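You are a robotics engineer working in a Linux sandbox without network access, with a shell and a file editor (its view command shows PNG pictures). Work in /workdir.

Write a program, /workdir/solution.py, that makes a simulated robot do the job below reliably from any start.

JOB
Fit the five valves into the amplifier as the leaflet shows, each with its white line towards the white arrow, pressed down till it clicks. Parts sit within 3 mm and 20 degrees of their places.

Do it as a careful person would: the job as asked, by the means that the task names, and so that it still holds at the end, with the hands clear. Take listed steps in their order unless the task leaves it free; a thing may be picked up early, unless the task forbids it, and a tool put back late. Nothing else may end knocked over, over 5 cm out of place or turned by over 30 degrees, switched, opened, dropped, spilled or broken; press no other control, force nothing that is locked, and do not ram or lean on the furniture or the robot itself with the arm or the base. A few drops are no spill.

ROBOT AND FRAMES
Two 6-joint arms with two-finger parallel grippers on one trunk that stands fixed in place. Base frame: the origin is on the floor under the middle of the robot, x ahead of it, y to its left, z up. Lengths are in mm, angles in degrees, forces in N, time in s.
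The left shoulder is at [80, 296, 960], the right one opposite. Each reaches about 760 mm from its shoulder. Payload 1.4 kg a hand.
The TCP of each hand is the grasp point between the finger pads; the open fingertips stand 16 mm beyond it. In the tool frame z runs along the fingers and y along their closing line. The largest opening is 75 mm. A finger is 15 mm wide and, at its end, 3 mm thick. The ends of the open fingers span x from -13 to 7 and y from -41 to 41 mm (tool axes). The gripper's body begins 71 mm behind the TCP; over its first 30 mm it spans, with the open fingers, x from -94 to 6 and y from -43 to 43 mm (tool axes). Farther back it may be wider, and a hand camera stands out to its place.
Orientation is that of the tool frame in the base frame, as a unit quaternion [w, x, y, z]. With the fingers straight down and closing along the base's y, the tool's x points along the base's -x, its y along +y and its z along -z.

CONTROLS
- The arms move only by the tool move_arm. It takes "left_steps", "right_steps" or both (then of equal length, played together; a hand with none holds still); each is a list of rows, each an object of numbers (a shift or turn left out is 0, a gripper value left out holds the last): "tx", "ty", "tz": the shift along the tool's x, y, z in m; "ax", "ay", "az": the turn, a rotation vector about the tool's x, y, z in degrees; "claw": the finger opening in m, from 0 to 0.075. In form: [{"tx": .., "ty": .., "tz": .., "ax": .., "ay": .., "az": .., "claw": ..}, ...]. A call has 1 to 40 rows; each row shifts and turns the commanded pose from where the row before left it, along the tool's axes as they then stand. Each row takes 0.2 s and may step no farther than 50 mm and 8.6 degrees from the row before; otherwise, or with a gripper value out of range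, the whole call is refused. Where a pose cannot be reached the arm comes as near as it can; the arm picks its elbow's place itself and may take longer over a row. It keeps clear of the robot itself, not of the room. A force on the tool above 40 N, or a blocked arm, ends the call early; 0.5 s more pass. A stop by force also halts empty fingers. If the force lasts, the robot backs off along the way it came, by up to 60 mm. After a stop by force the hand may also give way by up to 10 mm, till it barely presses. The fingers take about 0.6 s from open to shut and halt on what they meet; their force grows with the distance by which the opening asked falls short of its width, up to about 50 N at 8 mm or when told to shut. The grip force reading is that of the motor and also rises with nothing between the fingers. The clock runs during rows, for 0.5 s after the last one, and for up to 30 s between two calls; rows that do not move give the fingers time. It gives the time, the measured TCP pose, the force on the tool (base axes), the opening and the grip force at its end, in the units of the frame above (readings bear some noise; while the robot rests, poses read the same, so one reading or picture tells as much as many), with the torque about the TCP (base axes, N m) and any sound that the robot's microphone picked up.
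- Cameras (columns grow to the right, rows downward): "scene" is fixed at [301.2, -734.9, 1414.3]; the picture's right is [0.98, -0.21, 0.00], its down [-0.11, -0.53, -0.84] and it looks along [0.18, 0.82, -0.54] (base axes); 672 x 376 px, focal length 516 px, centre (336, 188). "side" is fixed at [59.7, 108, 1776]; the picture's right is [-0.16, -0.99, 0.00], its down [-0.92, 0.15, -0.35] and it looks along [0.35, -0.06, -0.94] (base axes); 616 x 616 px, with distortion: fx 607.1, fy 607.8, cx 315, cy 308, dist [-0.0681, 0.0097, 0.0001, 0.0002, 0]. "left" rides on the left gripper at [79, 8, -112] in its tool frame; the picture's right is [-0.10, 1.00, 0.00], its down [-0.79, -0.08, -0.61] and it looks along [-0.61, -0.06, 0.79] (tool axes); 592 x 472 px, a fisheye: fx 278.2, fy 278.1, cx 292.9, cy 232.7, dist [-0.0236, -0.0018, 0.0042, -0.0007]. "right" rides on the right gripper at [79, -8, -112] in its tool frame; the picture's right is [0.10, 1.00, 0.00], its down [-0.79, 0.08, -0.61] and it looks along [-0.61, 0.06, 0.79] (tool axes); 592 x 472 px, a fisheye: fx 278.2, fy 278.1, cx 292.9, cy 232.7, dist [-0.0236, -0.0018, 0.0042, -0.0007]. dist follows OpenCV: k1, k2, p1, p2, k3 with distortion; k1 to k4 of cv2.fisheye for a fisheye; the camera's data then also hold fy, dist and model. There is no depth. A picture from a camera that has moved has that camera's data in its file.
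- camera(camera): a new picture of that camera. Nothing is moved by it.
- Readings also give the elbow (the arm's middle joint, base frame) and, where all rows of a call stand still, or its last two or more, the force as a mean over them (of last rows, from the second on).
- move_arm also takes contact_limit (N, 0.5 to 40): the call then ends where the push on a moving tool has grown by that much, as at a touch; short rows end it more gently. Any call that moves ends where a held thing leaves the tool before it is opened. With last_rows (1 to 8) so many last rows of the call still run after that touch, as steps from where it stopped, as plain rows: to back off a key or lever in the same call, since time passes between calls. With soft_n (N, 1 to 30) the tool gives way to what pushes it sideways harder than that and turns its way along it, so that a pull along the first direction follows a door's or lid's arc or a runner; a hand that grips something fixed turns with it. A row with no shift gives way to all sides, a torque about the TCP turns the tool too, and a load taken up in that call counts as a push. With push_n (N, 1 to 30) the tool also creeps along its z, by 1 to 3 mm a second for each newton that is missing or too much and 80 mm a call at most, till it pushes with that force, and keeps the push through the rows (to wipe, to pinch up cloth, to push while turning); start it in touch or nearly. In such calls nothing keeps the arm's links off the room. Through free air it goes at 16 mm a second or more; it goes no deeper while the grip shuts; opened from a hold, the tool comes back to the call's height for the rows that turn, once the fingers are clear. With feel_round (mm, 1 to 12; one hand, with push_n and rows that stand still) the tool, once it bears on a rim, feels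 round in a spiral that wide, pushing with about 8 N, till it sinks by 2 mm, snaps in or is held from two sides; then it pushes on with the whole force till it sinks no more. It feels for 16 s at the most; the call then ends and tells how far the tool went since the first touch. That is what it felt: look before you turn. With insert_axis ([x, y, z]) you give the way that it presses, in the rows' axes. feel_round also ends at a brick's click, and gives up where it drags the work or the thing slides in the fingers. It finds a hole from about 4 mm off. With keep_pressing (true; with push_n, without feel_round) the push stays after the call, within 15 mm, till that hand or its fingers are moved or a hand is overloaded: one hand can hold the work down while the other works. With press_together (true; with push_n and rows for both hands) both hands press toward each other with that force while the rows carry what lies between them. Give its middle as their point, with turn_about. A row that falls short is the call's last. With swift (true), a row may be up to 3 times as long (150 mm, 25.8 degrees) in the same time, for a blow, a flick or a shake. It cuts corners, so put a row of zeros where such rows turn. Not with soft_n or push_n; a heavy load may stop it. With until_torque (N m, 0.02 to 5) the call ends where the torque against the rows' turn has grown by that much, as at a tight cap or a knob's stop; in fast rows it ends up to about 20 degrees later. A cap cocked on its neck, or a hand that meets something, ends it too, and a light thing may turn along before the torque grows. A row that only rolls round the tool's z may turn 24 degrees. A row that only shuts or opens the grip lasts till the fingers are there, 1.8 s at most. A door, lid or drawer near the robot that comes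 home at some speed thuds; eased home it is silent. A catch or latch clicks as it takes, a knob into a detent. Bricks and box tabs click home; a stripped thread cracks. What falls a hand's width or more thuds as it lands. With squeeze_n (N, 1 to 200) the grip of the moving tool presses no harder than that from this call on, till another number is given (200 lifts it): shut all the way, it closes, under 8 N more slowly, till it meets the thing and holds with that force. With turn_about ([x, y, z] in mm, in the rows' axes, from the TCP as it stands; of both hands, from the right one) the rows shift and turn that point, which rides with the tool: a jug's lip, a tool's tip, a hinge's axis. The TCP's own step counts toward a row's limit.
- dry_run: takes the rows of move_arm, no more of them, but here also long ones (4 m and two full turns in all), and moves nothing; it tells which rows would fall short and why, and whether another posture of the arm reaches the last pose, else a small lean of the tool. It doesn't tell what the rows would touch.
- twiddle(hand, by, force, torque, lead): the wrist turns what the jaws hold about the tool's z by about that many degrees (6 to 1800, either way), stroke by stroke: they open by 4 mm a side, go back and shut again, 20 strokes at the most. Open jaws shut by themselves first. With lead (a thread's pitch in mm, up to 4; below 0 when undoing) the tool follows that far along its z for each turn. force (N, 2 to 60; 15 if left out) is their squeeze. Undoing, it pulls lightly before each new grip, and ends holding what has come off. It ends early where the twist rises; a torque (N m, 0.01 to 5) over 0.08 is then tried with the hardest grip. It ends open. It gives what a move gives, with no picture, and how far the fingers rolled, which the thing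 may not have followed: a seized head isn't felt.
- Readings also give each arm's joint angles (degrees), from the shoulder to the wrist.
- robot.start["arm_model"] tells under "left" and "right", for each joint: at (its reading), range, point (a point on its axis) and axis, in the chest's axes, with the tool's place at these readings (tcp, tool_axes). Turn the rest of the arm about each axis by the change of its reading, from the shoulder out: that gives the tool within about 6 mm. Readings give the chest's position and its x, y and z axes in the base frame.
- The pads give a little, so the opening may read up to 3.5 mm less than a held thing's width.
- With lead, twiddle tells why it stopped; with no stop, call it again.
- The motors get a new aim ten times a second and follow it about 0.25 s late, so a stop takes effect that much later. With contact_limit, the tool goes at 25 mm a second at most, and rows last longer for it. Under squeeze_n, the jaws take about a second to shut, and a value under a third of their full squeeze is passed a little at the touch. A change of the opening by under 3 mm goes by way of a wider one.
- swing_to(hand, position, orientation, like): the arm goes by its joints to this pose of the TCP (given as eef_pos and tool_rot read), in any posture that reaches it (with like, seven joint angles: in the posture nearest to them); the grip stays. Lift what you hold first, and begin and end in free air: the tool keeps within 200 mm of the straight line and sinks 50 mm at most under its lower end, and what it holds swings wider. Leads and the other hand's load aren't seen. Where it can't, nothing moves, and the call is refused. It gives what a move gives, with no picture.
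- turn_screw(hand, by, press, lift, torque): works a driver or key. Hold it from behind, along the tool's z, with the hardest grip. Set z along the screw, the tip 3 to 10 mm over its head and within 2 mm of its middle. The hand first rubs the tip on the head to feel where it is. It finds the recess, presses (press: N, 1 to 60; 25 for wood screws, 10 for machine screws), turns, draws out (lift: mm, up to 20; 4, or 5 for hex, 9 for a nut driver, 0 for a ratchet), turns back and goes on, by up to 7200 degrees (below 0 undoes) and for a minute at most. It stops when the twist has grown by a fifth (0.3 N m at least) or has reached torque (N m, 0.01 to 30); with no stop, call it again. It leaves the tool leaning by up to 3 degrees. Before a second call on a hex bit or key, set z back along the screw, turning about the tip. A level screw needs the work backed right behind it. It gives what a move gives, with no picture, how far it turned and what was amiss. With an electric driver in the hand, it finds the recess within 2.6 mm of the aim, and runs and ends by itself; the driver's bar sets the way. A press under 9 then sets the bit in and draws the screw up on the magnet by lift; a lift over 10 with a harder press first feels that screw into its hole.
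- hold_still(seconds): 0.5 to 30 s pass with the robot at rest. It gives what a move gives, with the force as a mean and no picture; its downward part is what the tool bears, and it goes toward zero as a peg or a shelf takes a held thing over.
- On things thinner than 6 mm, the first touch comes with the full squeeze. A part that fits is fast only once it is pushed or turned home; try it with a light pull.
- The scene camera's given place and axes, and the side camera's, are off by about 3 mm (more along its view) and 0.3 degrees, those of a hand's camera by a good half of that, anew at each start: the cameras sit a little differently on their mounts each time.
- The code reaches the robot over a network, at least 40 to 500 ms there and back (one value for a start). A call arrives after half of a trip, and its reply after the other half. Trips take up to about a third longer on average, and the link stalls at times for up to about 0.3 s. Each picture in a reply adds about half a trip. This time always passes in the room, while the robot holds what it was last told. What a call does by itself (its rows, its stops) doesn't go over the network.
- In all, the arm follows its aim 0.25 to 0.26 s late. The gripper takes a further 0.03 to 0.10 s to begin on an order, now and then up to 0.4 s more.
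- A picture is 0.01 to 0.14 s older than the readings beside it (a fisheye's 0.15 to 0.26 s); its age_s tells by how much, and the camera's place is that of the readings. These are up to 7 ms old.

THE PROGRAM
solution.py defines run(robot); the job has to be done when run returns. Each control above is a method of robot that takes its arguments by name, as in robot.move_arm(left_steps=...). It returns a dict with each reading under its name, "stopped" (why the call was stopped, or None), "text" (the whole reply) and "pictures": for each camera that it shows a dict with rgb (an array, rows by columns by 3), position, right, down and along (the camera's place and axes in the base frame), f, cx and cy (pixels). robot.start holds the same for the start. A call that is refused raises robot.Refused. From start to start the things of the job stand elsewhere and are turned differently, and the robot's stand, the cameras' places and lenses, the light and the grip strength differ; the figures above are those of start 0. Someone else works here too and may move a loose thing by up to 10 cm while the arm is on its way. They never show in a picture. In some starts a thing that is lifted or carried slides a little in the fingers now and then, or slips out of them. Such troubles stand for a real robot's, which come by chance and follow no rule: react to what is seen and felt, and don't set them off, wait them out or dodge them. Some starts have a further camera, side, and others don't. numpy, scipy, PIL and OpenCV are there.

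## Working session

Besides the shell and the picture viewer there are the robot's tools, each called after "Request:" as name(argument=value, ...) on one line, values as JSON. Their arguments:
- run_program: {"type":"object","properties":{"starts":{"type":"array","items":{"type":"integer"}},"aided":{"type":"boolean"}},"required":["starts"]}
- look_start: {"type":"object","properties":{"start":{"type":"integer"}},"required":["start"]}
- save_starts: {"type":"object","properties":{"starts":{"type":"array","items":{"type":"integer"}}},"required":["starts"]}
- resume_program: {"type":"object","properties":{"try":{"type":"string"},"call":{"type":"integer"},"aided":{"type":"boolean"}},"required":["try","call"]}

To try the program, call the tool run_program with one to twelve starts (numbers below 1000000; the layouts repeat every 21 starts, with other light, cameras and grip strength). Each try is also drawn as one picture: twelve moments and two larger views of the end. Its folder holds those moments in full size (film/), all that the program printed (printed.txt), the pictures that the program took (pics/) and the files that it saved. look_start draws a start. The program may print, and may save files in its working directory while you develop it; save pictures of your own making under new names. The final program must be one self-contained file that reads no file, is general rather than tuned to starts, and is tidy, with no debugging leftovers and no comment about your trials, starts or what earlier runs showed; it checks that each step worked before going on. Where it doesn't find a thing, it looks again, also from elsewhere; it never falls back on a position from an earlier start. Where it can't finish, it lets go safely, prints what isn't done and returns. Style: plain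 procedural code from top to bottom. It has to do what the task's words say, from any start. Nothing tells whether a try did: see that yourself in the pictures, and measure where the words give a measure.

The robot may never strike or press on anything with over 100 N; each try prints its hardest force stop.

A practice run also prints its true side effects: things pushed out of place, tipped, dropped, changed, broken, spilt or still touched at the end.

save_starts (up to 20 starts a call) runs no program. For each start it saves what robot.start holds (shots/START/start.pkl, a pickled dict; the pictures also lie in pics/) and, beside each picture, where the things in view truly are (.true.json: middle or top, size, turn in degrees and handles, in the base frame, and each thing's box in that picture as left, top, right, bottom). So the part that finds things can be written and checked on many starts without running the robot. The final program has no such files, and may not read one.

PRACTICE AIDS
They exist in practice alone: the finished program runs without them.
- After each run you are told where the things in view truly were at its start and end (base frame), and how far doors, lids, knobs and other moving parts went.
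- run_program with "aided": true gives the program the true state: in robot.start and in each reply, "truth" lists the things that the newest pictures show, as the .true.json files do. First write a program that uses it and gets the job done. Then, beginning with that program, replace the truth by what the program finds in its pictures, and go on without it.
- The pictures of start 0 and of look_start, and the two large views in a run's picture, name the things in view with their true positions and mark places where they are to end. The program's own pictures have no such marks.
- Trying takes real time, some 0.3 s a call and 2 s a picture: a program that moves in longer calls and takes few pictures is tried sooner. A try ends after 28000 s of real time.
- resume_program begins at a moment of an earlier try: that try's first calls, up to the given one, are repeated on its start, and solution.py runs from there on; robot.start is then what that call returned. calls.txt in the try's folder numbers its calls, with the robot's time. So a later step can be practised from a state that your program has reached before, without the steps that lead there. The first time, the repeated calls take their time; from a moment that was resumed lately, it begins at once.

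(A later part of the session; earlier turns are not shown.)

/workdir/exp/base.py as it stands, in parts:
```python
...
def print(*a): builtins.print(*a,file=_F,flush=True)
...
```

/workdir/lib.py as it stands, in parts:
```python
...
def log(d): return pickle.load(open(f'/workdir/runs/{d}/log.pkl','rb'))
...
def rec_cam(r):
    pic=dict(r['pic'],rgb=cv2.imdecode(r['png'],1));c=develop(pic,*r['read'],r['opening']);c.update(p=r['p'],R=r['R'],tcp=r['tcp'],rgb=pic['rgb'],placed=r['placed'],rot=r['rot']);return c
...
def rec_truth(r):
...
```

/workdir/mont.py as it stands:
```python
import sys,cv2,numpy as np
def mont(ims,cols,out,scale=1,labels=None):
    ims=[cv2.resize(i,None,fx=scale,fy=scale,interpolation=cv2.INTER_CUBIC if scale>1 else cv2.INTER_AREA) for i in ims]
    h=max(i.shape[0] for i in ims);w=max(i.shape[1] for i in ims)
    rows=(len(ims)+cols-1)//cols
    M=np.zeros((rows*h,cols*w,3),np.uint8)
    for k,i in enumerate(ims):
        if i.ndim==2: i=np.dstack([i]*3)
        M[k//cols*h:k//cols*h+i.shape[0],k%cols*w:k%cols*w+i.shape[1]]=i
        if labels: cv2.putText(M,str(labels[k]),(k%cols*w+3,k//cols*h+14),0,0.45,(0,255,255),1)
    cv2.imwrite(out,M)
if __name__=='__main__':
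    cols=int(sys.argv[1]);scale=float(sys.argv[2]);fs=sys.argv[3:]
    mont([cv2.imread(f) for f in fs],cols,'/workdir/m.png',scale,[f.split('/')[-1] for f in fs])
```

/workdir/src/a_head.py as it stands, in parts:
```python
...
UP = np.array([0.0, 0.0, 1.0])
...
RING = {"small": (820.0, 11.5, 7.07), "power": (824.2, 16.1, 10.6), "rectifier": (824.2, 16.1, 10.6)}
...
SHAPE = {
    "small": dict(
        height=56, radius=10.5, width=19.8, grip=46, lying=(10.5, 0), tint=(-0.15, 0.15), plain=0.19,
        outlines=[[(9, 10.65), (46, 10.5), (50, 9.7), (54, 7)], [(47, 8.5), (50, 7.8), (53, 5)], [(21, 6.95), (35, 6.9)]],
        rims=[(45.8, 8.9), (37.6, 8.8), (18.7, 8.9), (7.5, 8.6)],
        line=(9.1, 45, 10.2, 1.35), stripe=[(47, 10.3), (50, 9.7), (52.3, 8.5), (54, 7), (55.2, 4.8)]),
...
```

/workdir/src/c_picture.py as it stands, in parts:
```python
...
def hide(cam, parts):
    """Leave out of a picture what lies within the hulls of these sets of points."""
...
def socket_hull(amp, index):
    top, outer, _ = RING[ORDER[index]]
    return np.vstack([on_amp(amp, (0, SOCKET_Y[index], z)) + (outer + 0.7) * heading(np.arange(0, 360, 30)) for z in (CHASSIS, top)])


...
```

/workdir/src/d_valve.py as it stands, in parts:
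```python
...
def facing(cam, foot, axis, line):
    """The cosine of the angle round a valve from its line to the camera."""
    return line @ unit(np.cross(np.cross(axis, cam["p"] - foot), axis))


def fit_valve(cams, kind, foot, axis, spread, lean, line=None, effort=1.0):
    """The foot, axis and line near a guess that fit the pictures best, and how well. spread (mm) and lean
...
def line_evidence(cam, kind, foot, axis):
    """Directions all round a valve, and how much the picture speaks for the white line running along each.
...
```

```bash
cd /workdir && cat src/e_plan.py && diff -r src_v4 src; cat exp/dbg.py; cat sm.sh
```

```text
# ---------------------------------------------------------------- planning

AZIMUTHS, TILTS = np.arange(-180, 180, 10), (20, 25, 30, 35, 40, 45, 50, 55, 60)
# Places in front of the sockets for setting a valve down and picking it up again, and the cost of doing so,
# which is higher towards the table's edge.
SPOTS = [(x, y, cost) for x, cost in ((-105, 8), (-140, 9), (-175, 12)) for y in (-70, 10, 90)]


def standing(valve):
    return valve["axis"][2] > 0.7


def middle(valve):
    return valve["foot"] + valve["axis"] * SHAPE[valve["kind"]]["height"] / 2


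def other(arm):
    return JOB["arms"][arm["hand"] == "left"]


def seated_valves():
    amp = JOB["amp"]
    return [dict(kind=ORDER[i], foot=on_amp(amp, (0, SOCKET_Y[i], CHASSIS)), axis=UP, seated=True)
            for i in range(amp["filled"] if amp else 0)]


def resting_valves():
    return seated_valves() + [valve for valve in JOB["valves"] if all(valve is not arm["load"] for arm in JOB["arms"])]


def floor_at(places):
    """The height of what a valve would rest on at places: the table, the rack or the chassis."""
    floor = np.full(len(places), TABLE)
    for thing, centre, half, top in ((JOB["rack"], (0, 0), (75, 95), RACK_TOP), (JOB["amp"], (22, 0), (62, 125), CHASSIS)):
        if thing:
            floor[np.all(np.abs((places - thing["xy"]) @ rz(thing["yaw"])[:2, :2] - centre) < half, 1)] = top
    return floor


def obstacles(without=None, stray=0):
    """Rounded blocks standing on the table, as rows of (x, y, yaw, half length, half width, rounding, top).
    Loose valves are widened by stray, in case they have been moved."""
    rows = [(0, 0, 0, 135, 380, 0, 900)]
    if JOB["amp"]:
        for x, half_x, half_y, top in ((22, 76, 126, 825), (70, 28, 126, 872), (330, 180, 230, 1080)):
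            rows.append((*on_amp(JOB["amp"], (x, 0, 0))[:2], JOB["amp"]["yaw"], half_x, half_y, 0, top))
    if JOB["rack"]:
        rows.append((*JOB["rack"]["xy"], JOB["rack"]["yaw"], 75, 95, 0, RACK_TOP))
    for valve in resting_valves():
        if valve is not without:
            height, radius = SHAPE[valve["kind"]]["height"], SHAPE[valve["kind"]]["radius"]
            half, top = (0, valve["foot"][2] + height - 3) if standing(valve) else (height / 2 - 8, middle(valve)[2] + radius)
            rows.append((*middle(valve)[:2], bearing(valve["axis"]), half, 0, radius + stray * (not valve["seated"]), top))
    return np.array(rows, float)


def hand_points(arm, opening):
    """The hand as rows of (x, y, z, radius) in the tool frame."""
    fingers = np.vstack([finger_points(opening, side, 6) for side in (1, -1)])
    body = [(x, y, z, 5) for x in (-90, -65, -40, -20, 2) for z, half in ((-75, 60), (-105, 72))
            for y in np.linspace(-half, half, 7)]
    camera = [(x, 8 * SIDE[arm["hand"]], -118, 20 if x == 79 else 12) for x in (25, 50, 79)]
    return np.vstack([np.c_[fingers, np.zeros(len(fingers))], body, camera, (-44, 0, -166, 45)])


def load_points(arm):
    if arm["load"] is None:
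        return np.zeros((0, 4))
    shape, (foot, axis, _) = SHAPE[arm["load"]["kind"]], arm["grasp"]
    return np.array([(*(foot + z * axis), shape["radius"]) for z in np.linspace(10, shape["height"] - 10, 5)])


def clearance(points, p, R, things):
    """The least gap between balls that ride with a pose and the table or the things on it."""
    x, y, z = (points[:, :3] @ R.T + p).T[..., None]
    x, y, (c, s, _) = x - things[:, 0], y - things[:, 1], heading(things[:, 2]).T
    beside = np.hypot(np.maximum(np.abs(c * x + s * y) - things[:, 3], 0),
                      np.maximum(np.abs(c * y - s * x) - things[:, 4], 0)) - things[:, 5]
    gap = np.hypot(np.maximum(beside, 0), np.maximum(z - things[:, 6], 0)).min(1)
    return min((gap - points[:, 3]).min(), 6 + 3 * (z[:, 0] - points[:, 3] - TABLE).min())


def pose_cost(arm, p, R, opening, things, least=7):
    """How awkward a pose is for joints and surroundings; infinite where it cannot be taken."""
    room = margin(joints_for(arm, p, R))
    if room >= 10:
        room = min(room, margin(joints_for(arm, p + 30 * UP, R)) + 3)
    gap = clearance(hand_points(arm, opening), p, R, things) if room >= 10 else -1
    if gap < least:
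        return np.inf
    tried = sum(a is arm and np.linalg.norm(p - p0) < 30 and np.sum(R * R0) > 2.95 for a, p0, R0 in JOB["tried"])
    return (max(0, 24 - room) / 8) ** 2 + (max(0, least + 15 - gap) / 8) ** 2 + 5 * tried


def grasp_cost(arm, kind, centre, p, R, things, least=7):
    """The same for the open hand at a valve, whose middle its camera has to see."""
    cost = pose_cost(arm, p, R, open_width(kind), things, least)
    if cost < np.inf:
        gap = clearance(np.c_[np.linspace(p + R @ CAMERA, centre, 16)[:-2], np.zeros(14)], 0, np.eye(3), things)
        cost += (max(0, 14 - gap) / 5) ** 2 if gap > 3 else np.inf
    return cost


def socket_cost(arm, p, R, opening, things):
    """The same for the hand that presses a valve home. Its camera must face the white line, the other hand needs
    room to look on from its side, and the soft arm needs room to lean into the push."""
    aside = SIDE[arm["hand"]] * wrap(azimuth_of(R) - JOB["amp"]["yaw"])
    cost = pose_cost(arm, p, R, opening, things, least=0.5) if -57 <= aside <= 27 else np.inf
    if cost < np.inf:
        q = joints_for(arm, p, R)
        excess = (bend(arm, q, 15) - 14) / 3, (62 - q[2]) / 6, (-30 - aside) / 10, (aside + 5) / 10, (32 - tilt_of(R)) / 8
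        cost += (np.maximum(excess, 0) ** 2).sum() if margin(leaning(arm, q, 15)) >= 8 else np.inf
    return cost


def open_width(kind):
    return min(75, SHAPE[kind]["width"] + 36)


def upright_costs(kind, foot, things, socket=False):
    """The cost of holding an upright valve at a place, by arm, tilt and azimuth."""
    p, costs = foot + SHAPE[kind]["grip"] * UP, np.zeros((2, len(TILTS), len(AZIMUTHS)))
    for a, t, z in np.ndindex(costs.shape):
        arm, R = JOB["arms"][a], tool(AZIMUTHS[z], TILTS[t])
        if socket:
            costs[a, t, z] = socket_cost(arm, p, R, SHAPE[kind]["width"] + 6, things)
        else:
            costs[a, t, z] = grasp_cost(arm, kind, foot + SHAPE[kind]["height"] / 2 * UP, p, R, things) + ((TILTS[t] - 42) / 20) ** 2
    return costs


def free_spots(things, radius):
    spots = [(on_amp(JOB["amp"], (x, y, TABLE)), cost) for x, y, cost in SPOTS]
    return [(foot, cost) for foot, cost in spots if clearance(np.array([(0, 0, 25, 0)]), foot, np.eye(3), things) > radius]


def onward_costs(places):
    """The cost of the best way on for a valve in the hand, by arm, tilt, lacking turn and azimuth."""
    best = np.min([costs for _, costs in places], 0)
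    return np.min([np.roll(best, (turn, -turn), (2, 3)) for turn in range(len(AZIMUTHS))], 0)


def routes(valve, index):
    """Where an upright valve can go next, the socket first, each place with the cost of all the rest
    of the way: by arm, tilt, the turn that the valve still lacks there, and the hand's azimuth."""
    things, kind, seat = obstacles(valve), valve["kind"], socket_top(JOB["amp"], index)
    arrive = upright_costs(kind, np.r_[seat[:2], CHASSIS], things, socket=True)
    places = [(seat, arrive[:, :, None] + np.where(np.arange(len(AZIMUTHS)) == 0, 0, np.inf)[:, None])]
    spots = [(foot, cost, upright_costs(kind, foot, things)[:, :, None]) for foot, cost in free_spots(things, 30)]
    for _ in range(3):
        onward, places = onward_costs(places), places[:1]
        for foot, cost, costs in spots:
            rest = np.minimum((costs + onward).min((0, 1, 3)), 200)
            rest += np.clip(np.maximum(np.roll(rest, 1), np.roll(rest, -1)) - rest, 0, 10) / 2
            places.append((foot, cost + costs + rest[:, None]))
    return places


def lacking_turn(line):
    """The steps of azimuth by which a white line has to be turned to face the arrow."""
    return round((JOB["amp"]["yaw"] + 180 - bearing(line)) / 10) % len(AZIMUTHS)


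def plan_upright(valve, places):
    """The cost, arm and tool attitude for picking up a standing valve."""
    onward = np.minimum(onward_costs(places)[:, :, lacking_turn(valve["line"])], 300)
    costs = upright_costs(valve["kind"], valve["foot"], obstacles(valve)) + onward
    a, t, z = np.unravel_index(costs.argmin(), costs.shape)
    return costs.min(), JOB["arms"][a], tool(AZIMUTHS[z], TILTS[t])


def plan_insert(arm, index):
    """The cost of taking the held valve to a socket, and the way its line is to face there."""
    foot, arrow, things = on_amp(JOB["amp"], (0, SOCKET_Y[index], CHASSIS)), JOB["amp"]["yaw"] + 180, obstacles()
    cost, turn = min((socket_cost(arm, *carry_pose(arm, foot, UP, heading(arrow + turn)), SHAPE[ORDER[index]]["width"], things)
                      + (turn / 3) ** 2, turn) for turn in range(-8, 9, 2))
    return cost, heading(arrow + turn)


def plan_staging(arm, places):
    """The cost of standing the held valve on the best of the spots, the spot, and the way its line is to face there."""
    _, axis, line = arm["grasp"]
    R, n = true_pose(arm)[1], len(AZIMUTHS)
    R = align(R @ axis, UP) @ R
    a, t = int(arm["hand"] == "right"), np.argmin(np.abs(tilt_of(R) - TILTS))
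    z, lacking = round((azimuth_of(R) - AZIMUTHS[0]) / 10), lacking_turn(R @ line)
    return min(((costs[a, t, (lacking - turn) % n, (z + turn) % n], foot, heading(bearing(R @ line) + 10 * turn))
                for foot, costs in places[1:] for turn in range(n)), key=lambda option: option[0], default=(np.inf, None, None))


def grip_point(valve):
    p = valve["foot"] + valve["axis"] * SHAPE[valve["kind"]]["grip"]
    if not standing(valve):
        p += (23 - SHAPE[valve["kind"]]["lying"][0]) * UP
    return p


def plan_lying(valve):
    """The cost, arm and tool attitude for picking up a lying valve, and where to lay it down again, as
    (middle, direction), if no hand can take it where it lies in the one way that lets it be stood up."""
    things, kind = obstacles(valve), valve["kind"]
    ahead = SHAPE[kind]["grip"] - SHAPE[kind]["height"] / 2

    def cost(arm, centre, direction, flip, tilt):
        floor = floor_at(centre[None, :2])[0]
        p, higher = np.r_[(centre + ahead * heading(direction))[:2], floor + 23], things[things[:, 6] > floor + 15]
        return grasp_cost(arm, kind, np.r_[centre[:2], p[2]], p, tool(direction + flip, tilt), higher, least=6) + (tilt / 40) ** 2

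    beds = [(handling + min(max(cost(arm, foot, direction + off, 0, -30) for off in (-8, 8)) for arm in JOB["arms"]), i, direction, foot)
            for i, (foot, handling) in enumerate(free_spots(things, 65)) for direction in AZIMUTHS]
    beds = sorted(bed for bed in beds if bed[0] < np.inf)[:40]
    options, here = [(np.inf, None, None, None)], (middle(valve), bearing(valve["axis"]))
    for arm in JOB["arms"]:
        options.append((cost(arm, *here, 0, -30), arm, tool(here[1], -30), None))
        for flip in (0, 180):
            for tilt in range(-30, 51, 8):
                first = cost(arm, *here, flip, tilt)
                options += [(first + cost(arm, foot, direction, flip, tilt) + rest, arm, tool(here[1] + flip, tilt), (foot, direction))
                            for rest, _, direction, foot in beds if first < np.inf]
    return min(options, key=lambda option: option[0])


def hands_apart(arm, p, R):
    """The gap between a hand at this pose and the other hand, where that holds a valve."""
    if other(arm)["load"] is None:
        return np.inf
    a, b, (there, attitude) = hand_points(arm, 75), hand_points(other(arm), 50), true_pose(other(arm))
    distances = np.linalg.norm((a[:, :3] @ R.T + p)[:, None] - (b[:, :3] @ attitude.T + there), axis=2)
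    return (distances - a[:, 3:] - b[:, 3]).min()


def view_pose(arm, target, azimuth, distance, tilt):
    """A pose near the wanted one from which the hand's camera has the target in the clear part of its picture."""
    things, least, best = obstacles(), np.inf, None
    around = [valve for valve in resting_valves() if np.hypot(*(middle(valve) - target)[:2]) > 25]
    changes = np.array(list(product(range(-90, 91, 10), range(-14, 22, 7), (0, 30, 60), (0, -35, 35))))
    for cost, turn, lean, back, squint in sorted(zip(((changes / (15, 7, 35, 25)) ** 2).sum(1), *changes.T)):
        if cost >= least:
            break
        eye = target - (distance + back) * tool(azimuth + turn, tilt + lean) @ (-0.26, 0, 0.966)
        R = tool(azimuth + turn + squint, tilt + lean)
        p = eye - R @ CAMERA
        cost += sum(30 * np.clip(1 - sight_gap(eye, valve, target) / 17, 0, 1) ** 2
                    for valve in around if (target - middle(valve)) @ (target - eye) > 0)
        cost += pose_cost(arm, p, R, 75, things, least=12) if hands_apart(arm, p, R) > 50 else np.inf
        if cost < least:
            least, best = cost, (p, R)
    return best
diff -r src_v4/a_head.py src/a_head.py
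25c25
< # half width), stripe its continuation over the top, and plain the contrast at which it counts as seen. tint is the
---
> # half width), stripe its continuation over the top, and plain the evidence at which it counts as seen. tint is the
29c29
<         height=56, radius=10.5, width=19.8, grip=46, lying=(10.5, 0), tint=(-0.15, 0.15), plain=0.14,
---
>         height=56, radius=10.5, width=19.8, grip=46, lying=(10.5, 0), tint=(-0.15, 0.15), plain=0.19,
32c32
<         line=(9.1, 42, 10.2, 1.35), stripe=[(47, 10.3), (50, 9.7), (52.3, 8.5), (54, 7), (55.2, 4.8)]),
---
>         line=(9.1, 45, 10.2, 1.35), stripe=[(47, 10.3), (50, 9.7), (52.3, 8.5), (54, 7), (55.2, 4.8)]),
34c34
<         height=87, radius=16, width=27.6, grip=72, lying=(15, -2), tint=(0.25, 0.7), plain=0.25,
---
>         height=87, radius=16, width=27.6, grip=72, lying=(15, -2), tint=(0.25, 0.7), plain=0.35,
40c40
<         height=108, radius=21.5, width=41, grip=74, lying=(22, 6), tint=(-0.15, 0.2), plain=0.25,
---
>         height=108, radius=21.5, width=41, grip=74, lying=(22, 6), tint=(-0.15, 0.2), plain=0.35,
diff -r src_v4/c_picture.py src/c_picture.py
92a93,97
> def socket_hull(amp, index):
>     top, outer, _ = RING[ORDER[index]]
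>     return np.vstack([on_amp(amp, (0, SOCKET_Y[index], z)) + (outer + 0.7) * heading(np.arange(0, 360, 30)) for z in (CHASSIS, top)])
> 
> 
diff -r src_v4/d_valve.py src/d_valve.py
68a69
>     fields = [cam["edges"] * cam["free"][..., None] for cam in cams]
76c77
<         for cam, line_shows in zip(cams, lined):
---
>         for cam, field, line_shows in zip(cams, fields, lined):
79c80
<             uv, match = edge_match(cam, blur(cam["edges"], softness), points, along)
---
>             uv, match = edge_match(cam, blur(field, softness), points, along)
90c91,92
<     """Directions all round a valve, and how much the picture speaks for the white line running along each."""
---
>     """Directions all round a valve, and how much the picture speaks for the white line running along each.
>     The line is brighter than what is beside it and, unlike a glint or a gap between the plates, even all along."""
93c95
<     side = [(z, radius) for z in np.linspace(low + 2, high - 2, 8)]
---
>     side = [(z, radius) for z in np.linspace(low + 2, high - 1.5, 16)]
97c99
<         aside = (half + 1.6) * np.cross(axis, lines)[:, None]
---
>         aside = (half + 1.2) * np.cross(axis, lines)[:, None]
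99c101
<         shown = np.clip(((normals * unit(cam["p"] - points)).sum(2) - 0.25) / 0.3, 0, 1) * sample(cam["clear"], project(cam, points))
---
>         shown = np.clip(((normals * unit(cam["p"] - points)).sum(2) - 0.15) / 0.3, 0, 1) * sample(cam["clear"], project(cam, points))
101c103,104
<         evidence = evidence + weight * (shown * (contrast - 0.08)).mean(1)
---
>         unevenness = np.minimum(np.abs(np.gradient(centre, axis=1)), 0.3)
>         evidence = evidence + weight * (shown * (0.1 + contrast - 2 * unevenness)).mean(1)
diff -r src_v4/f_see.py src/f_see.py
171a172,173
>         for cam in cams:
>             hide(cam, [socket_hull(JOB["amp"], JOB["amp"]["filled"])])  # its rims would pass for the valve's
182,183c184,186
<     elif kind != "small" and facing(cams[0], foot, axis, line) > 0.75:
<         line, arm["load"]["sure"] = -line, False
---
>     elif facing(cams[0], foot, axis, line) > 0.75 and evidence[lines @ line > 0.98].max() < SHAPE[kind]["plain"] - 0.14:
>         # The line is not where it should be. A small valve's may be too dim to see; a big one's must face away.
>         line, arm["load"]["sure"] = line if kind == "small" else -line, False
diff -r src_v4/g_act.py src/g_act.py
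87c87
<     """Steer the held valve by sight until its pins rest in the mouth of a socket."""
---
>     """Steer the held valve by sight until its pins rest in the mouth of a socket, its line facing the right way."""
97c97
<             return True
---
>             return arm["load"]["sure"]
122c122
<     for force in (1, 3, 5, 7, 9):
---
>     for force in (1, 3, 5, 7, 9, 4):  # easing off at last, since a click is not heard while pictures are taken
147c147
<     for _ in range(5):
---
>     for attempt in range(6):
160c160,161
<         if see_load(arm, watched=True) and held_pose(arm)[0][2] > seat[2] - 3:
---
>         # A valve that has entered gets a second push before it is lifted out and set in afresh.
>         if see_load(arm, watched=True) and (attempt % 2 or held_pose(arm)[0][2] > seat[2] - 3):


# ======== development hooks (not part of the final program)
import re, pickle, builtins, traceback, time
np.set_printoptions(precision=1, suppress=True, linewidth=200)
_F = open('log.txt', 'w'); _LOG = []; _TRUTH = {}; _DEPTH = [0]
def say(*a): builtins.print('%6.1f' % JOB['readings']['time_s'], ' ' * _DEPTH[0], *a, file=_F, flush=True)
_KN = {'small': 'small', 'brown': 'power', 'tall ': 'rectifier'}
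def _note(r):
    _TRUTH['last'] = r.get('truth') or []
def true_valve(kind, centre):
    T = [t for t in _TRUTH.get('last', []) if t['name'].endswith('valve') and _KN[t['name'][:5]] == kind]
    return min(T, key=lambda t: np.linalg.norm(np.array(t['centre']) - centre + amp_error())) if T else None
def amp_error():
    if 'amp' not in _TRUTH or not JOB['amp']: return np.zeros(3)
    return np.r_[JOB['amp']['xy'] - _TRUTH['amp'], 0]
def to_world(p):
    return on_amp(JOB['amp'], np.array(p) - (*_TRUTH['amp'], 0))
class _Spy:
    def __init__(s, robot): s.r = robot; s.start = robot.start; s.Refused = robot.Refused; _note(robot.start)
    def __getattr__(s, name):
        def f(**k):
            r = getattr(s.r, name)(**k)
            if name == 'camera':
                _note(r); _TRUTH['picture'] = r['pictures'][k['camera']]
                for t in _TRUTH['last']:
                    if t['name'] == 'valve amplifier': _TRUTH['amp'] = np.array(t['centre'][:2]) - (22.7, 0)
            else:
                if r.get('stopped'): say('STOP', r['stopped'])
                if r.get('heard'): say('HEARD', r['heard'])
                odd = [l for l in r['text'].splitlines() if not re.match(r'(time_s|left_|right_|chest|heard|truth|left joints allow|right joints allow)', l)]
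                if odd and odd != _TRUTH.get('odd'): say('TEXT', name, ' | '.join(odd)[:600])
                _TRUTH['odd'] = odd
            return r
        return f
def _record(arm, cam):
    fr = [f.name for f in traceback.extract_stack() if not f.name.startswith('_') and f.name not in ('look', 'run', '<module>')][-3:]
    pic = dict(_TRUTH['picture']); rgb = pic.pop('rgb')
    _LOG.append(dict(n=len(_LOG), by=fr, hand=arm['hand'], png=cv2.imencode('.png', rgb)[1], pic=pic, read=read_pose(arm), opening=reading(arm, 'gripper_width'),
        p=cam['p'], R=cam['R'], tcp=cam['tcp'], rot=true_pose(arm)[1], placed=cam['placed'], share=cam.get('share'), amp=dict(JOB['amp']) if JOB['amp'] else None, trueamp=_TRUTH.get('amp'),
        truth=[t for t in _TRUTH['last'] if 'valve' in t['name']], load=arm['load'] and arm['load']['kind'], grasp=arm.get('grasp'), t=JOB['readings']['time_s'],
        valves=[{k: v[k] for k in ('kind', 'foot', 'axis', 'line', 'seated')} for v in JOB['valves']], filled=JOB['amp'] and JOB['amp']['filled'], rack=JOB['rack']))
_register = register
def register(cam, amp, valves, reach):
    c, q = _register(cam, amp, valves, reach)
    _TRUTH['reg'] = 'reg%d q%.2f s%.2f %s %s' % (reach, q, c.get('share', 0), c['tcp'] - cam['tcp'], spin_of(c['R'] @ cam['R'].T))
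    return c, q
_place_camera = place_camera
def place_camera(arm, cam):
    _TRUTH['reg'] = ''
    c = _place_camera(arm, cam); _record(arm, c); say('pic', len(_LOG) - 1, arm['hand'][0], c['tcp'], _TRUTH['reg']); return c
def _short(x):
    if isinstance(x, dict): return x.get('hand') or (x['kind'], x['foot']) if 'hand' in x or 'kind' in x else '.'
    if isinstance(x, np.ndarray) and x.shape == (3, 3): return 'az%.0f/t%.0f' % (wrap(bearing(x[:, 1]) - 90), np.degrees(np.arccos(-x[2, 2])))
    if isinstance(x, (tuple, list)): return [_short(y) for y in x] if len(x) < 5 else '..'
    if isinstance(x, np.ndarray): return str(x) if x.size < 7 else '..'
    return round(float(x), 1) if isinstance(x, float) else x
def _trace(name):
    g = globals()[name]
    def _f(*a, **k):
        say(name, *[_short(x) for x in a]); _DEPTH[0] += 1
        try: r = g(*a, **k)
        finally: _DEPTH[0] -= 1
        if r is not True and r is not None: say(name, '->', _short(r))
        if name == 'survey': say('VALVES', [(v['kind'][:2], middle(v).round().tolist(), 's' if standing(v) else 'L') for v in JOB['valves']], JOB['rack'])
        return r
    globals()[name] = _f
_fit_valve = fit_valve
def fit_valve(*a, **k):
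    r = _fit_valve(*a, **k); _TRUTH.setdefault('scores', []).append(round(float(r[3]), 2)); return r
def _vs(kind, foot, axis, line):
    c = foot + axis * SHAPE[kind]['height'] / 2; t = true_valve(kind, c)
    if not t or 'amp' not in _TRUTH: return ''
    return 'err %s tilt %d z %d dyaw %s' % (c - to_world(t['centre']), t['tilt'], t['foot_top_z'][0], '?' if line is None else round(wrap(bearing(line) - t['yaw'] + 90 - JOB['amp']['yaw'])))
_see_load, _see_valve = see_load, see_valve
def see_load(arm, watched=False):
    _TRUTH['scores'] = []; r = _see_load(arm, watched)
    if not arm['load']: return r
    f, a, l = held_pose(arm)
    say('load' if r else 'LOAD FAILED', f - socket_top(JOB['amp'], min(JOB['amp']['filled'], 4)), 'ax', np.degrees(a[:2]), 'ln %.0f' % wrap(bearing(l) - 180 - JOB['amp']['yaw']), _TRUTH['scores'], 'g', arm['grasp'][0], 'w', reading(arm, 'gripper_width'), _vs(arm['load']['kind'], f, a, l))
    return r
def see_valve(cam, valve, reach, depth):
    _TRUTH['scores'] = []; r = _see_valve(cam, valve, reach, depth)
    say('see' if r else 'SEE FAILED', valve['kind'][:2], valve['foot'], np.degrees(valve['axis'][:2]), _TRUTH['scores'], valve['sure'], _vs(valve['kind'], valve['foot'], valve['axis'], valve['line']))
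    return r
_run = run
def run(robot):
    for n in ('find_amp amp_in_place survey advance inspect plan plan_staging plan_insert pick_up put_down touch_down insert land press_home let_go free_hand sits_home fill_socket').split():
        if n in globals(): _trace(n)
    _g = press
    def _p(arm, p, R, force):
        r = _g(arm, p, R, force); say('press', force, 'bend %.0f' % np.linalg.norm(spin_of(arm['aim'][1] @ read_pose(arm)[1].T)), true_pose(arm)[0] - p, spin_of(true_pose(arm)[1] @ R.T), reading(arm, 'ft_force')); return r
    globals()['press'] = _p
    t0 = time.time()
    try: _run(_Spy(robot))
    except Exception: builtins.print(traceback.format_exc()[-900:]); say(traceback.format_exc())
    say('END real', round(time.time() - t0), [a['offsets'] for a in JOB['arms']], JOB['amp'])
    pickle.dump(_LOG, open('log.pkl', 'wb'))
#!/bin/bash
# short summary of a run's log
for d in "$@"; do echo "== $d"; grep -nE 'advance \(|-> False|plan ->|FAILED|STOP|TEXT|HEARD|Traceback|END' runs/$d/log.txt | sed -E 's/array|np\.(int|float)64//g; s/ +/ /g' | cut -c1-${W:-150}; done
```

```bash
cd /workdir && cat lib.py ins.py; ls runs | tail -40; cat t63.py t65.py
```

```text
import glob,pickle,sys,time
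from scipy.ndimage import maximum_filter
from mont import mont
for f in sorted(glob.glob('/workdir/src/[a-z]_*.py')): exec(compile(open(f).read(),f,'exec'))
np.set_printoptions(precision=1,suppress=True,linewidth=170)
def rpose(r,h):
    w,x,y,z=r[h+'_tool_rot'];return np.array(r[h+'_eef_pos']),Rotation.from_quat([x,y,z,w]).as_matrix()
def camof(r):
    h=[k for k in r['pictures']][0];p,R=rpose(r['last'],h);c=develop(r['pictures'][h],p,R,r['last'][h+'_gripper_width']);c['rgb']=r['pictures'][h]['rgb'];c['hand']=h;c['rot']=R;return c
def log(d): return pickle.load(open(f'/workdir/runs/{d}/log.pkl','rb'))
AMPS={0:(550,-150),1:(550,-100),2:(600,-50),3:(650,-100),4:(550,-150),5:(550,-150),6:(600,-50),7:(550,-150),8:(550,-150),9:(550,-100),10:(650,-150),12:(550,-150),13:(550,-150),14:(550,-100),16:(550,-100),17:(550,-150),18:(650,-150),19:(550,-100),20:(550,-150)}
def trueamp(d): 
    A=AMPS[int(d.split('start')[1])%21];return dict(xy=np.array([A[0]-22.7,A[1]]),yaw=0.,filled=0)
def view(c,pts,s=4,pad=15,cols=None,box=None):
    uv=project(c,pts);lo=np.maximum(uv.min(0)-pad,0).astype(int);hi=np.minimum(uv.max(0)+pad,[592,472]).astype(int)
    if box is not None: m=(uv.min(0)+uv.max(0))/2;lo=np.clip(m-np.array(box)/2,0,np.array([592,472])-box).astype(int);hi=lo+box
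    im=cv2.resize(c['rgb'][lo[1]:hi[1],lo[0]:hi[0],::-1],None,fx=s,fy=s,interpolation=cv2.INTER_CUBIC);im=(255*(im/255.)**.65).astype(np.uint8)
    for i,u in enumerate(uv): cv2.circle(im,tuple(((u-lo+.5)*s).astype(int).tolist()),1,(0,0,255) if cols is None else cols[i],-1)
    return im[::-1,::-1].copy()
def rec_cam(r):
    pic=dict(r['pic'],rgb=cv2.imdecode(r['png'],1));c=develop(pic,*r['read'],r['opening']);c.update(p=r['p'],R=r['R'],tcp=r['tcp'],rgb=pic['rgb'],placed=r['placed'],rot=r['rot']);return c
KN={'small':'small','brown':'power','tall ':'rectifier'}
def rec_truth(r):
    out=[]
    for t in r['truth']:
        if not t['name'].endswith('valve'): continue
        k=KN[t['name'][:5]];y=r['amp']['yaw'];c=on_amp(r['amp'],np.array(t['centre'])-(*r['trueamp'],0))
        a=UP.copy() if t['tilt']<45 else heading(t['yaw']-90+y)*np.sin(np.radians(t['tilt']))+UP*np.cos(np.radians(t['tilt']))
        f=c-a*SHAPE[k]['height']/2
        if t['tilt']<=1: f[2]=t['foot_top_z'][0]
        out.append(dict(kind=k,foot=f,axis=a,line=heading(t['yaw']-90+y),tilt=t['tilt'],centre=c,held=r['load']==k and np.linalg.norm(c-r['tcp'])<40))
    return out
import re,sys
for d in sys.argv[1:]:
    L=open(f'/workdir/runs/{d}/log.txt').read().splitlines()
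    cur=None
    for i,l in enumerate(L):
        t=float(l[:6]) if re.match(r'\s*\d+\.\d',l) else 0
        if re.search(r' insert (left|right)',l): cur=dict(t0=t,h=l.split()[2][0],idx=l.split()[3],loads=0,lands=0,presses=0,click=None,stops=0,n=i+1,last='',pre='',f=0,b=0)
        if not cur: continue
        if ' load ' in l or 'LOAD' in l: cur['loads']+=1;cur['last']=l
        if ' land ' in l and '->' not in l: cur['lands']+=1
        if 'press_home' in l and '->' not in l: cur['presses']+=1;cur['pre']=cur['last'];cur['nl']=cur['loads']
        if 'STOP' in l: cur['stops']+=1
        if 'HEARD' in l and cur['click'] is None: cur['click']=-1
        m=re.search(r'press (\d+) bend (\d+)',l)
        if m and cur['click']==-1: cur['click']=m.groups()
        if 'insert ->' in l or (' advance' in l) or 'fill_socket' in l or 'END' in l:
            p=re.sub(r'\s+',' ',cur['pre']);m=re.search(r'load (\[.*?\]) ax (\[.*?\]) ln (\S+) (\[.*?\]).*(err.*)',p)
            print(d[-3:],'V%d'%(int(cur['idx'])+1),cur['h'],'L%d'%cur['n'],'%3ds'%(t-cur['t0']),'looks',cur.get('nl'),'lands',cur['lands'],'click',cur['click'],'stops',cur['stops'],'FAIL' if 'False' in l else '',*(m.groups() if m else ()))
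            cur=None
022_start129
022_start136
023_start0
023_start1
023_start3
024_start1
024_start3
025_start170
025_start171
025_start172
025_start173
025_start174
025_start179
025_start183
025_start186
026_start172
026_start186
026_start196
026_start197
026_start198
026_start201
026_start202
026_start203
026_start205
026_start206
026_start208
026_start209
027_start172
028_start210
028_start211
028_start212
028_start213
028_start215
028_start216
028_start219
028_start220
028_start221
028_start226
028_start228
028_start230
from lib import *
from collections import defaultdict
from multiprocessing import Pool
def ring(amp,i,grow=0):
    top,outer,_=RING[ORDER[i]]
    return np.vstack([on_amp(amp,(0,SOCKET_Y[i],z))+(outer+grow)*heading(np.arange(0,360,30)) for z in (CHASSIS,top)])
def work(d):
    L=log(d);cnt=defaultdict(int);out=[]
    for a,b in zip(L,L[1:]):
        if a['load'] and not b['load'] and a['hand']!=b['hand'] and 'see_load' in b['by'] and a['placed'] and b['placed']:
            T=[v for v in rec_truth(a) if v['kind']==a['load']];v=min(T,key=lambda v:np.linalg.norm(v['centre']-a['tcp']));k=a['load']
            gap=v['centre'][2]-SHAPE[k]['height']/2-RING[k][0]
            if gap>9: continue
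            cnt[a['filled']]+=1
            if cnt[a['filled']]>(5 if k=='small' else 2): continue
            f,ax,l=a['grasp'];f=a['tcp']+a['rot']@f;ax=a['rot']@ax;l=a['rot']@l
            if l@v['line']<.95: continue
            if np.linalg.norm(f+ax*SHAPE[k]['height']/2-v['centre'])>5 or ax[2]<.99: ax=UP;f=v['centre']-UP*SHAPE[k]['height']/2+(1,0,-1);l=unit(l*(1,1,0))
            row=[];C=[rec_cam(a),rec_cam(b)]
            for mask in (0,1,2):
                cams=[dict(c) for c in C]
                if mask:
                    for cam in cams:
                        keep=cam['clear'];hide(cam,[ring(a['amp'],a['filled'],.7)]);cam['edges']=cam['edges']*cam['free'][...,None]
                        if mask==2: cam['clear']=keep
                V=view_axes(cams[0],a['tcp']);F,A,_,s=fit_valve(cams,k,f,ax,V*[[1.5],[1.5],[2]],V*[[2.6],[2],[2]],l)
                x,y,z=a['rot'].T;F2,A2,_,s2=fit_valve(cams,k,f,ax,np.array([6*x,1.5*y,6*z]),np.array([x,8*y,z]),l)
                row.append([*(F+A*SHAPE[k]['height']/2-v['centre']),*(F-v['centre'])[:2],np.degrees(np.arccos(A[2]))-v['tilt'],s,s2,np.linalg.norm(F2+A2*SHAPE[k]['height']/2-v['centre'])])
            out.append((d,a['n'],k,gap,row))
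    return out
if __name__=='__main__':
    import os
    R=sum(Pool(2).map(work,sorted(d for d in os.listdir('runs') if d[:3]=='026'),1),[]);pickle.dump(R,open('t63.pkl','wb'))
    np.set_printoptions(precision=2)
    for small in (1,0):
      for lo,hi in ((-20,-3),(-3,3),(3,10)):
        A=np.array([r[4] for r in R if (r[2]=='small')==small and lo<r[3]<=hi]);print('small' if small else 'big',lo,hi,len(A))
        for m in range(3):
            B=A[:,m];print('  mean',B[:,:6].mean(0),'sd',B[:,:6].std(0),'s %.2f'%B[:,6].mean(),'false slid',((B[:,7]>np.maximum(B[:,6]+.015,.3))&(B[:,8]>4.5)).sum())
from t63 import *
import re
for d,ln in (('196',66),('196',119),('201',113),('201',137),('202',58),('203',101)):
    d='026_start'+d;n=int(re.search(r'pic (\d+)',open(f'runs/{d}/log.txt').read().splitlines()[ln-3])[1]);L=log(d);a,b=L[n],L[n+1];k=a['load']
    v=min([v for v in rec_truth(a) if v['kind']==k],key=lambda v:np.linalg.norm(v['centre']-a['tcp']))
    f,ax,l=a['grasp'];f=a['tcp']+a['rot']@f;ax=a['rot']@ax;l=a['rot']@l
    for mask in (0,1):
        cams=[rec_cam(a),rec_cam(b)]
        if mask:
            for cam in cams: hide(cam,[ring(a['amp'],a['filled'],.7)]);cam['edges']=cam['edges']*cam['free'][...,None]
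        V=view_axes(cams[0],a['tcp']);F,A,_,s=fit_valve(cams,k,f,ax,V*[[1.5],[1.5],[2]],V*[[2.6],[2],[2]],l)
        x,y,z=a['rot'].T;F2,A2,_,s2=fit_valve(cams,k,f,ax,np.array([6*x,1.5*y,6*z]),np.array([x,8*y,z]),l)
        print(d,n,mask,'%.2f %.2f'%(s,s2),F+28*A-v['centre'],F2+28*A2-v['centre'])
```

```bash
cd /workdir && sed -n 170,225p runs/028_start219/log.txt | sed -E 's/array|np\.(int|float)64//g; s/ +/ /g' | cut -c1-190
```

```text
 476.2 plan_insert right 2
 476.2 plan_insert -> [2.3, '[-1. 0. 0.]']
 476.2 insert right 2 [-1. 0. 0.]
 492.2 pic 60 l [440.3 29.1 960.9] reg35 q0.66 s1.00 [0.7 2.3 1.6] [0.1 0.7 0.2]
 492.2 land right [525.7 -90.2 824.2] [-1. 0. 0.]
 492.2 pic 61 r [522.8 -93.5 922.6] reg35 q0.74 s0.86 [-0.3 -0.5 -0. ] [-0.2 0.4 -0.1]
 492.2 pic 62 l [440.5 28.9 960.6] reg15 q0.67 s1.00 [ 0.2 -0.2 -0.3] [-0. -0. -0.]
 492.2 load [-2.2 -2.5 22.6] ax [2.2 1.3] ln -1 [0.52, 0.52] g [41.9 -0.2 63.2] w 28.0 err [ 1.8 0.5 -0.8] tilt 2 z 847 dyaw -1
 499.9 pic 63 r [521.7 -93.3 910. ] reg15 q0.73 s0.84 [-0.6 -0.7 -1.4] [-0.1 0.2 -0. ]
 499.9 pic 64 l [439.7 29.3 961. ] reg15 q0.61 s0.97 [-0.7 0.3 1.6] [ 0.2 -0. 0.2]
 499.9 load [-0.6 -1.1 10.3] ax [0.2 0.3] ln -0 [0.55, 0.55] g [41.9 -0.3 63. ] w 28.0 err [ 0.8 0.2 -1. ] tilt 1 z 835 dyaw -1
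 506.1 pic 65 r [522.8 -92.8 906.1] reg15 q0.73 s0.85 [0.1 0.4 0.7] [ 0.2 -0.2 0.2]
 506.1 pic 66 l [439.9 29.2 959.6] reg15 q0.60 s0.95 [ 0.6 -0.4 -0.7] [-0.1 0.2 -0.2]
 506.1 load [ 0.5 -0.5 6.3] ax [0. 0.3] ln -1 [0.53, 0.53] g [42.3 -0.2 62.9] w 28.0 err [ 0.8 -0.2 -1. ] tilt 2 z 831 dyaw -2
 511.1 pic 67 r [523.5 -92.7 901.1] reg15 q0.71 s0.84 [ 0.5 -1. 0.9] [-0.1 0. -0.1]
 511.1 pic 68 l [439.1 29.1 958.7] reg15 q0.56 s0.93 [-0.6 0.1 -0.3] [ 0.1 -0.3 0.3]
 511.1 load [ 1.4 -0.2 1.3] ax [-0.1 0.2] ln -1 [0.54, 0.54] g [42. -0.2 63. ] w 28.0 err [ 0.6 -0.1 -1. ] tilt 2 z 826 dyaw -2
 515.8 pic 69 r [521.9 -92.6 897.5] reg15 q0.69 s0.83 [ 1. -1.4 0.1] [ 0. -0.1 -0.3]
 515.8 pic 70 l [439.8 29.1 957.7] reg15 q0.58 s0.87 [ 1.1 -0.3 -0.2] [-0.2 0.1 -0.1]
 515.8 load [-0.7 -0.1 -2.7] ax [0.7 0.4] ln 0 [0.49, 0.49] g [42.5 -0.1 63.1] w 28.0 err [ 1.1 0.2 -1. ] tilt 1 z 822 dyaw -1
 515.8 press_home right [525.7 -90.2 824.2] [-1. 0. 0.]
 520.5 press 1 bend 2 [ 0.5 -0.4 -6.5] [-0.2 0.2 -0.1] [1.0, -0.7, 4.7]
 522.2 press 3 bend 4 [ 0.6 -1.3 -7.3] [-0.2 0.2 -0.2] [1.6, 0.4, 9.0]
 523.9 press 5 bend 6 [-0.5 0.1 -9. ] [-0.2 0.3 0. ] [1.1, -0.2, 11.4]
 525.5 press 7 bend 9 [-0.8 0.1 -9.8] [-0.2 0.3 -0.1] [0.4, -0.2, 11.1]
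 527.2 press 9 bend 11 [ -1.3 -0.1 -10.4] [-0.2 0.4 -0.1] [-1.4, -0.9, 12.7]
 528.9 press 4 bend 5 [ 0.2 -1.5 -9.6] [-0.1 0.1 -0.2] [-1.1, -1.1, 9.3]
 528.9 pic 71 r [521.2 -92.9 891.6] reg15 q0.68 s0.81 [-0.6 1.6 1.1] [-0. -0.2 0.2]
 528.9 pic 72 l [440.6 29.4 956.3] reg15 q0.59 s0.83 [ 0.9 0.2 -1. ] [-0.1 0.3 -0.2]
 528.9 load [-0.6 -0.2 -8.1] ax [0.1 0.2] ln -180 [0.43, 0.43] g [42.5 0.1 62.6] w 28.0 err [ 0.8 0. -1.4] tilt 2 z 817 dyaw -180
 528.9 HEARD snap
 528.9 TEXT move_arm right hand out of reach, approached as far as the arm can: row 16 (row 16: joint 6 at its end (1 is at the shoulder); short by 2.0 mm and 5.0 degrees)
 535.7 press 11 bend 0 [-20.7 -13.2 -11.9] [ -0.1 -11.7 66.2] [-3.8, -2.9, 14.4]
 537.4 let_go right 40.0
 542.9 sits_home right ('power', ([525.7, -90.2, 812.8]))
 542.9 pic 73 r [ 509.7 -112.7 848.6] reg15 q0.56 s0.53 [ 4.1 5.6 -1.8] [ 0.5 -0.7 0. ]
 559.8 pic 74 r [498.3 -94.2 938.7] reg35 q0.64 s0.86 [-0.8 0.2 -0.2] [-0.2 0.4 -0.1]
 559.8 sits_home -> True
 559.8 fill_socket 3
 559.8 advance ('power', ([307.7, 267.3, 762.3])) 3
 559.8 inspect left ('power', ([307.7, 267.3, 762.3])) -7.4
 575.1 pic 75 l [265.1 272. 921.3] 
 575.1 see po [309.1 265.8 761.5] [-0.2 0.7] [0.56] False err [-5.6 -1.5 2. ] tilt 0 z 760 dyaw -10
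 581.3 pic 76 l [332.4 262.5 908.5] 
 581.3 see po [307.5 265.8 761.7] [1.2 0.8] [0.51] False err [-6.2 -1.4 2.2] tilt 0 z 760 dyaw -10
 581.3 plan ('power', ([307.5, 265.8, 761.7])) ..
 581.3 plan -> [9.8, 'left', 'az-90/t35', None]
 581.3 pick_up left ('power', ([307.5, 265.8, 761.7])) az-90/t35
 593.6 pic 77 l [309.3 266.7 875.2] 
 593.6 see po [309.5 264.2 760.8] [0.7 0.1] [0.56] True err [-4.5 -3.6 1.3] tilt 0 z 760 dyaw 2
 598.5 pic 78 l [308.8 264.7 847.2] 
 598.5 see po [308.8 264.2 761.2] [ 1.2 -0.2] [0.56] True err [-4.9 -3.8 1.7] tilt 0 z 760 dyaw 0
 603.0 pic 79 l [310.1 263. 838.8] 
 603.0 see po [309.9 263.8 761.7] [ 1. -0.3] [0.54] True err [-4. -4.2 2.2] tilt 0 z 760 dyaw 2
 607.3 pic 80 l [310.9 263.5 833.6] 
 607.3 see po [310.1 264.6 760.8] [ 0.9 -0.6] [0.53] True err [-3.9 -3.7 1.3] tilt 0 z 760 dyaw 2
```

```bash
cd /workdir && cat > t66.py <<'E'
from lib import *
from multiprocessing import Pool
import os
# line evidence of held valves at the socket, true pose, with and without the ring mask
def work(d):
    L=log(d);out=[]
    for a in L:
        if a['load'] and 'see_load' in a['by'] and a['placed'] and a['filled']<5 and ('press_home' in a['by'] or 'insert' in a['by']):
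            T=[v for v in rec_truth(a) if v['kind']==a['load']]
            if not T: continue
            v=min(T,key=lambda v:np.linalg.norm(v['centre']-a['tcp']));k=a['load']
            gap=v['centre'][2]-SHAPE[k]['height']/2-RING[k][0]
            if gap>3 or v['tilt']>4: continue
            if len(out)>14: break
            cam=rec_cam(a);f=v['centre']-UP*SHAPE[k]['height']/2
            f,ax,l,s=fit_valve([cam],k,f,UP,np.eye(3)*1,np.eye(3)*1.5,v['line'],.4)
            row=[]
            for m in (0,1):
                if m: hide(cam,[socket_hull(a['amp'],a['filled'])])
                lines,e=line_evidence(cam,k,f,ax);row+=[e[lines@v['line']>.98].max()]
            out.append((d,a['n'],k,gap,facing(cam,f,ax,v['line']),*row))
    return out
if __name__=='__main__':
    R=sum(Pool(2).map(work,['028_start219','028_start220','028_start211','026_start196','026_start201','026_start203'],1),[])
    for r in R:
        if r[2]!='small': print(r[0][-3:],r[1],r[2][:3],'gap %.0f facing %.2f plain %.2f masked %.2f'%r[3:])
E
OMP_NUM_THREADS=1 python3 t66.py
```

```text
(no output)
```

```bash
cd /workdir && sed -i "s/if a\['load'\] and 'see_load'/if a['load'] and a['load']!='small' and 'see_load'/" t66.py && OMP_NUM_THREADS=1 python3 t66.py; python3 -c "
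from lib import *
L=log('028_start219');print(L[71]['by'])"
```

```text
['see_load', 'see_load', 'place_camera']
```

```bash
cd /workdir && sed -i "s/ and ('press_home' in a\['by'\] or 'insert' in a\['by'\])//; s/if gap>3 or v\['tilt'\]>4: continue/if gap>3 or v['tilt']>4 or np.hypot(*(v['centre']-socket_top(a['amp'],a['filled']))[:2])>8: continue/" t66.py && OMP_NUM_THREADS=1 python3 t66.py
```

```text
219 67 pow gap 2 facing 0.78 plain 0.52 masked 0.27
219 69 pow gap -2 facing 0.78 plain 0.54 masked 0.19
219 71 pow gap -7 facing 0.77 plain 0.52 masked 0.05
219 118 pow gap 0 facing 0.93 plain 0.68 masked 0.11
219 145 pow gap 0 facing 0.74 plain 0.56 masked 0.19
219 147 pow gap -6 facing 0.74 plain 0.59 masked 0.08
219 232 rec gap -0 facing 0.86 plain 0.63 masked 0.28
219 234 rec gap -6 facing 0.85 plain 0.63 masked 0.07
220 125 pow gap 2 facing 0.78 plain 0.55 masked 0.32
220 127 pow gap -2 facing 0.78 plain 0.53 masked 0.21
220 153 pow gap 1 facing 0.89 plain 0.59 masked 0.18
220 193 pow gap -1 facing 1.00 plain 0.55 masked 0.03
220 242 pow gap 1 facing 0.77 plain 0.50 masked 0.37
220 244 pow gap -7 facing 0.77 plain 0.49 masked 0.12
220 278 pow gap 0 facing 0.60 plain 0.40 masked 0.37
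220 280 pow gap -7 facing 0.60 plain 0.40 masked 0.23
220 324 pow gap 0 facing 0.99 plain 0.66 masked 0.09
220 348 pow gap 2 facing 0.89 plain 0.59 masked 0.20
220 373 pow gap 1 facing 0.88 plain 0.61 masked 0.36
220 375 pow gap -7 facing 0.89 plain 0.60 masked 0.06
211 103 pow gap 1 facing 1.00 plain 0.75 masked 0.10
211 147 pow gap 1 facing 0.93 plain 0.70 masked 0.12
211 181 pow gap 2 facing 0.94 plain 0.67 masked 0.10
211 219 pow gap 1 facing 0.73 plain 0.62 masked 0.30
211 221 pow gap -7 facing 0.73 plain 0.58 masked 0.07
211 257 pow gap 1 facing 0.84 plain 0.64 masked 0.21
211 321 pow gap 2 facing 0.99 plain 0.63 masked 0.22
211 323 pow gap -7 facing 0.99 plain 0.56 masked -0.08
211 329 pow gap -11 facing 0.99 plain 0.64 masked 0.02
211 351 pow gap 0 facing 0.99 plain 0.59 masked 0.17
211 375 pow gap 0 facing 0.93 plain 0.49 masked 0.13
211 421 pow gap -2 facing 0.79 plain 0.44 masked 0.13
211 423 pow gap -7 facing 0.79 plain 0.46 masked 0.02
211 456 rec gap -0 facing 0.97 plain 0.66 masked 0.03
211 510 rec gap 3 facing 0.98 plain 0.61 masked 0.14
196 66 pow gap -2 facing 0.96 plain 0.77 masked 0.10
196 68 pow gap -7 facing 0.96 plain 0.77 masked 0.09
196 91 pow gap 0 facing 0.96 plain 0.76 masked 0.12
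196 93 pow gap -7 facing 0.96 plain 0.80 masked 0.12
196 144 rec gap 3 facing 0.84 plain 0.66 masked 0.30
196 146 rec gap -6 facing 0.84 plain 0.71 masked 0.13
201 104 pow gap 0 facing 0.85 plain 0.55 masked 0.04
201 108 pow gap 1 facing 0.85 plain 0.58 masked 0.09
201 112 pow gap -1 facing 0.85 plain 0.61 masked 0.06
201 114 pow gap -7 facing 0.85 plain 0.58 masked 0.03
201 137 pow gap 1 facing 0.99 plain 0.71 masked 0.12
201 143 pow gap 2 facing 0.99 plain 0.69 masked 0.16
201 147 pow gap 0 facing 1.00 plain 0.67 masked 0.08
201 149 pow gap -7 facing 0.99 plain 0.68 masked 0.06
201 173 rec gap 2 facing 0.94 plain 0.67 masked 0.08
201 183 rec gap 1 facing 0.94 plain 0.67 masked 0.06
201 185 rec gap -7 facing 0.94 plain 0.69 masked 0.09
203 61 pow gap -2 facing 0.85 plain 0.65 masked 0.05
203 63 pow gap -7 facing 0.86 plain 0.66 masked 0.04
203 87 pow gap 0 facing 0.93 plain 0.76 masked 0.13
203 89 pow gap -7 facing 0.93 plain 0.75 masked 0.13
203 112 rec gap 1 facing 0.97 plain 0.64 masked 0.04
203 114 rec gap -7 facing 0.97 plain 0.64 masked 0.04
```

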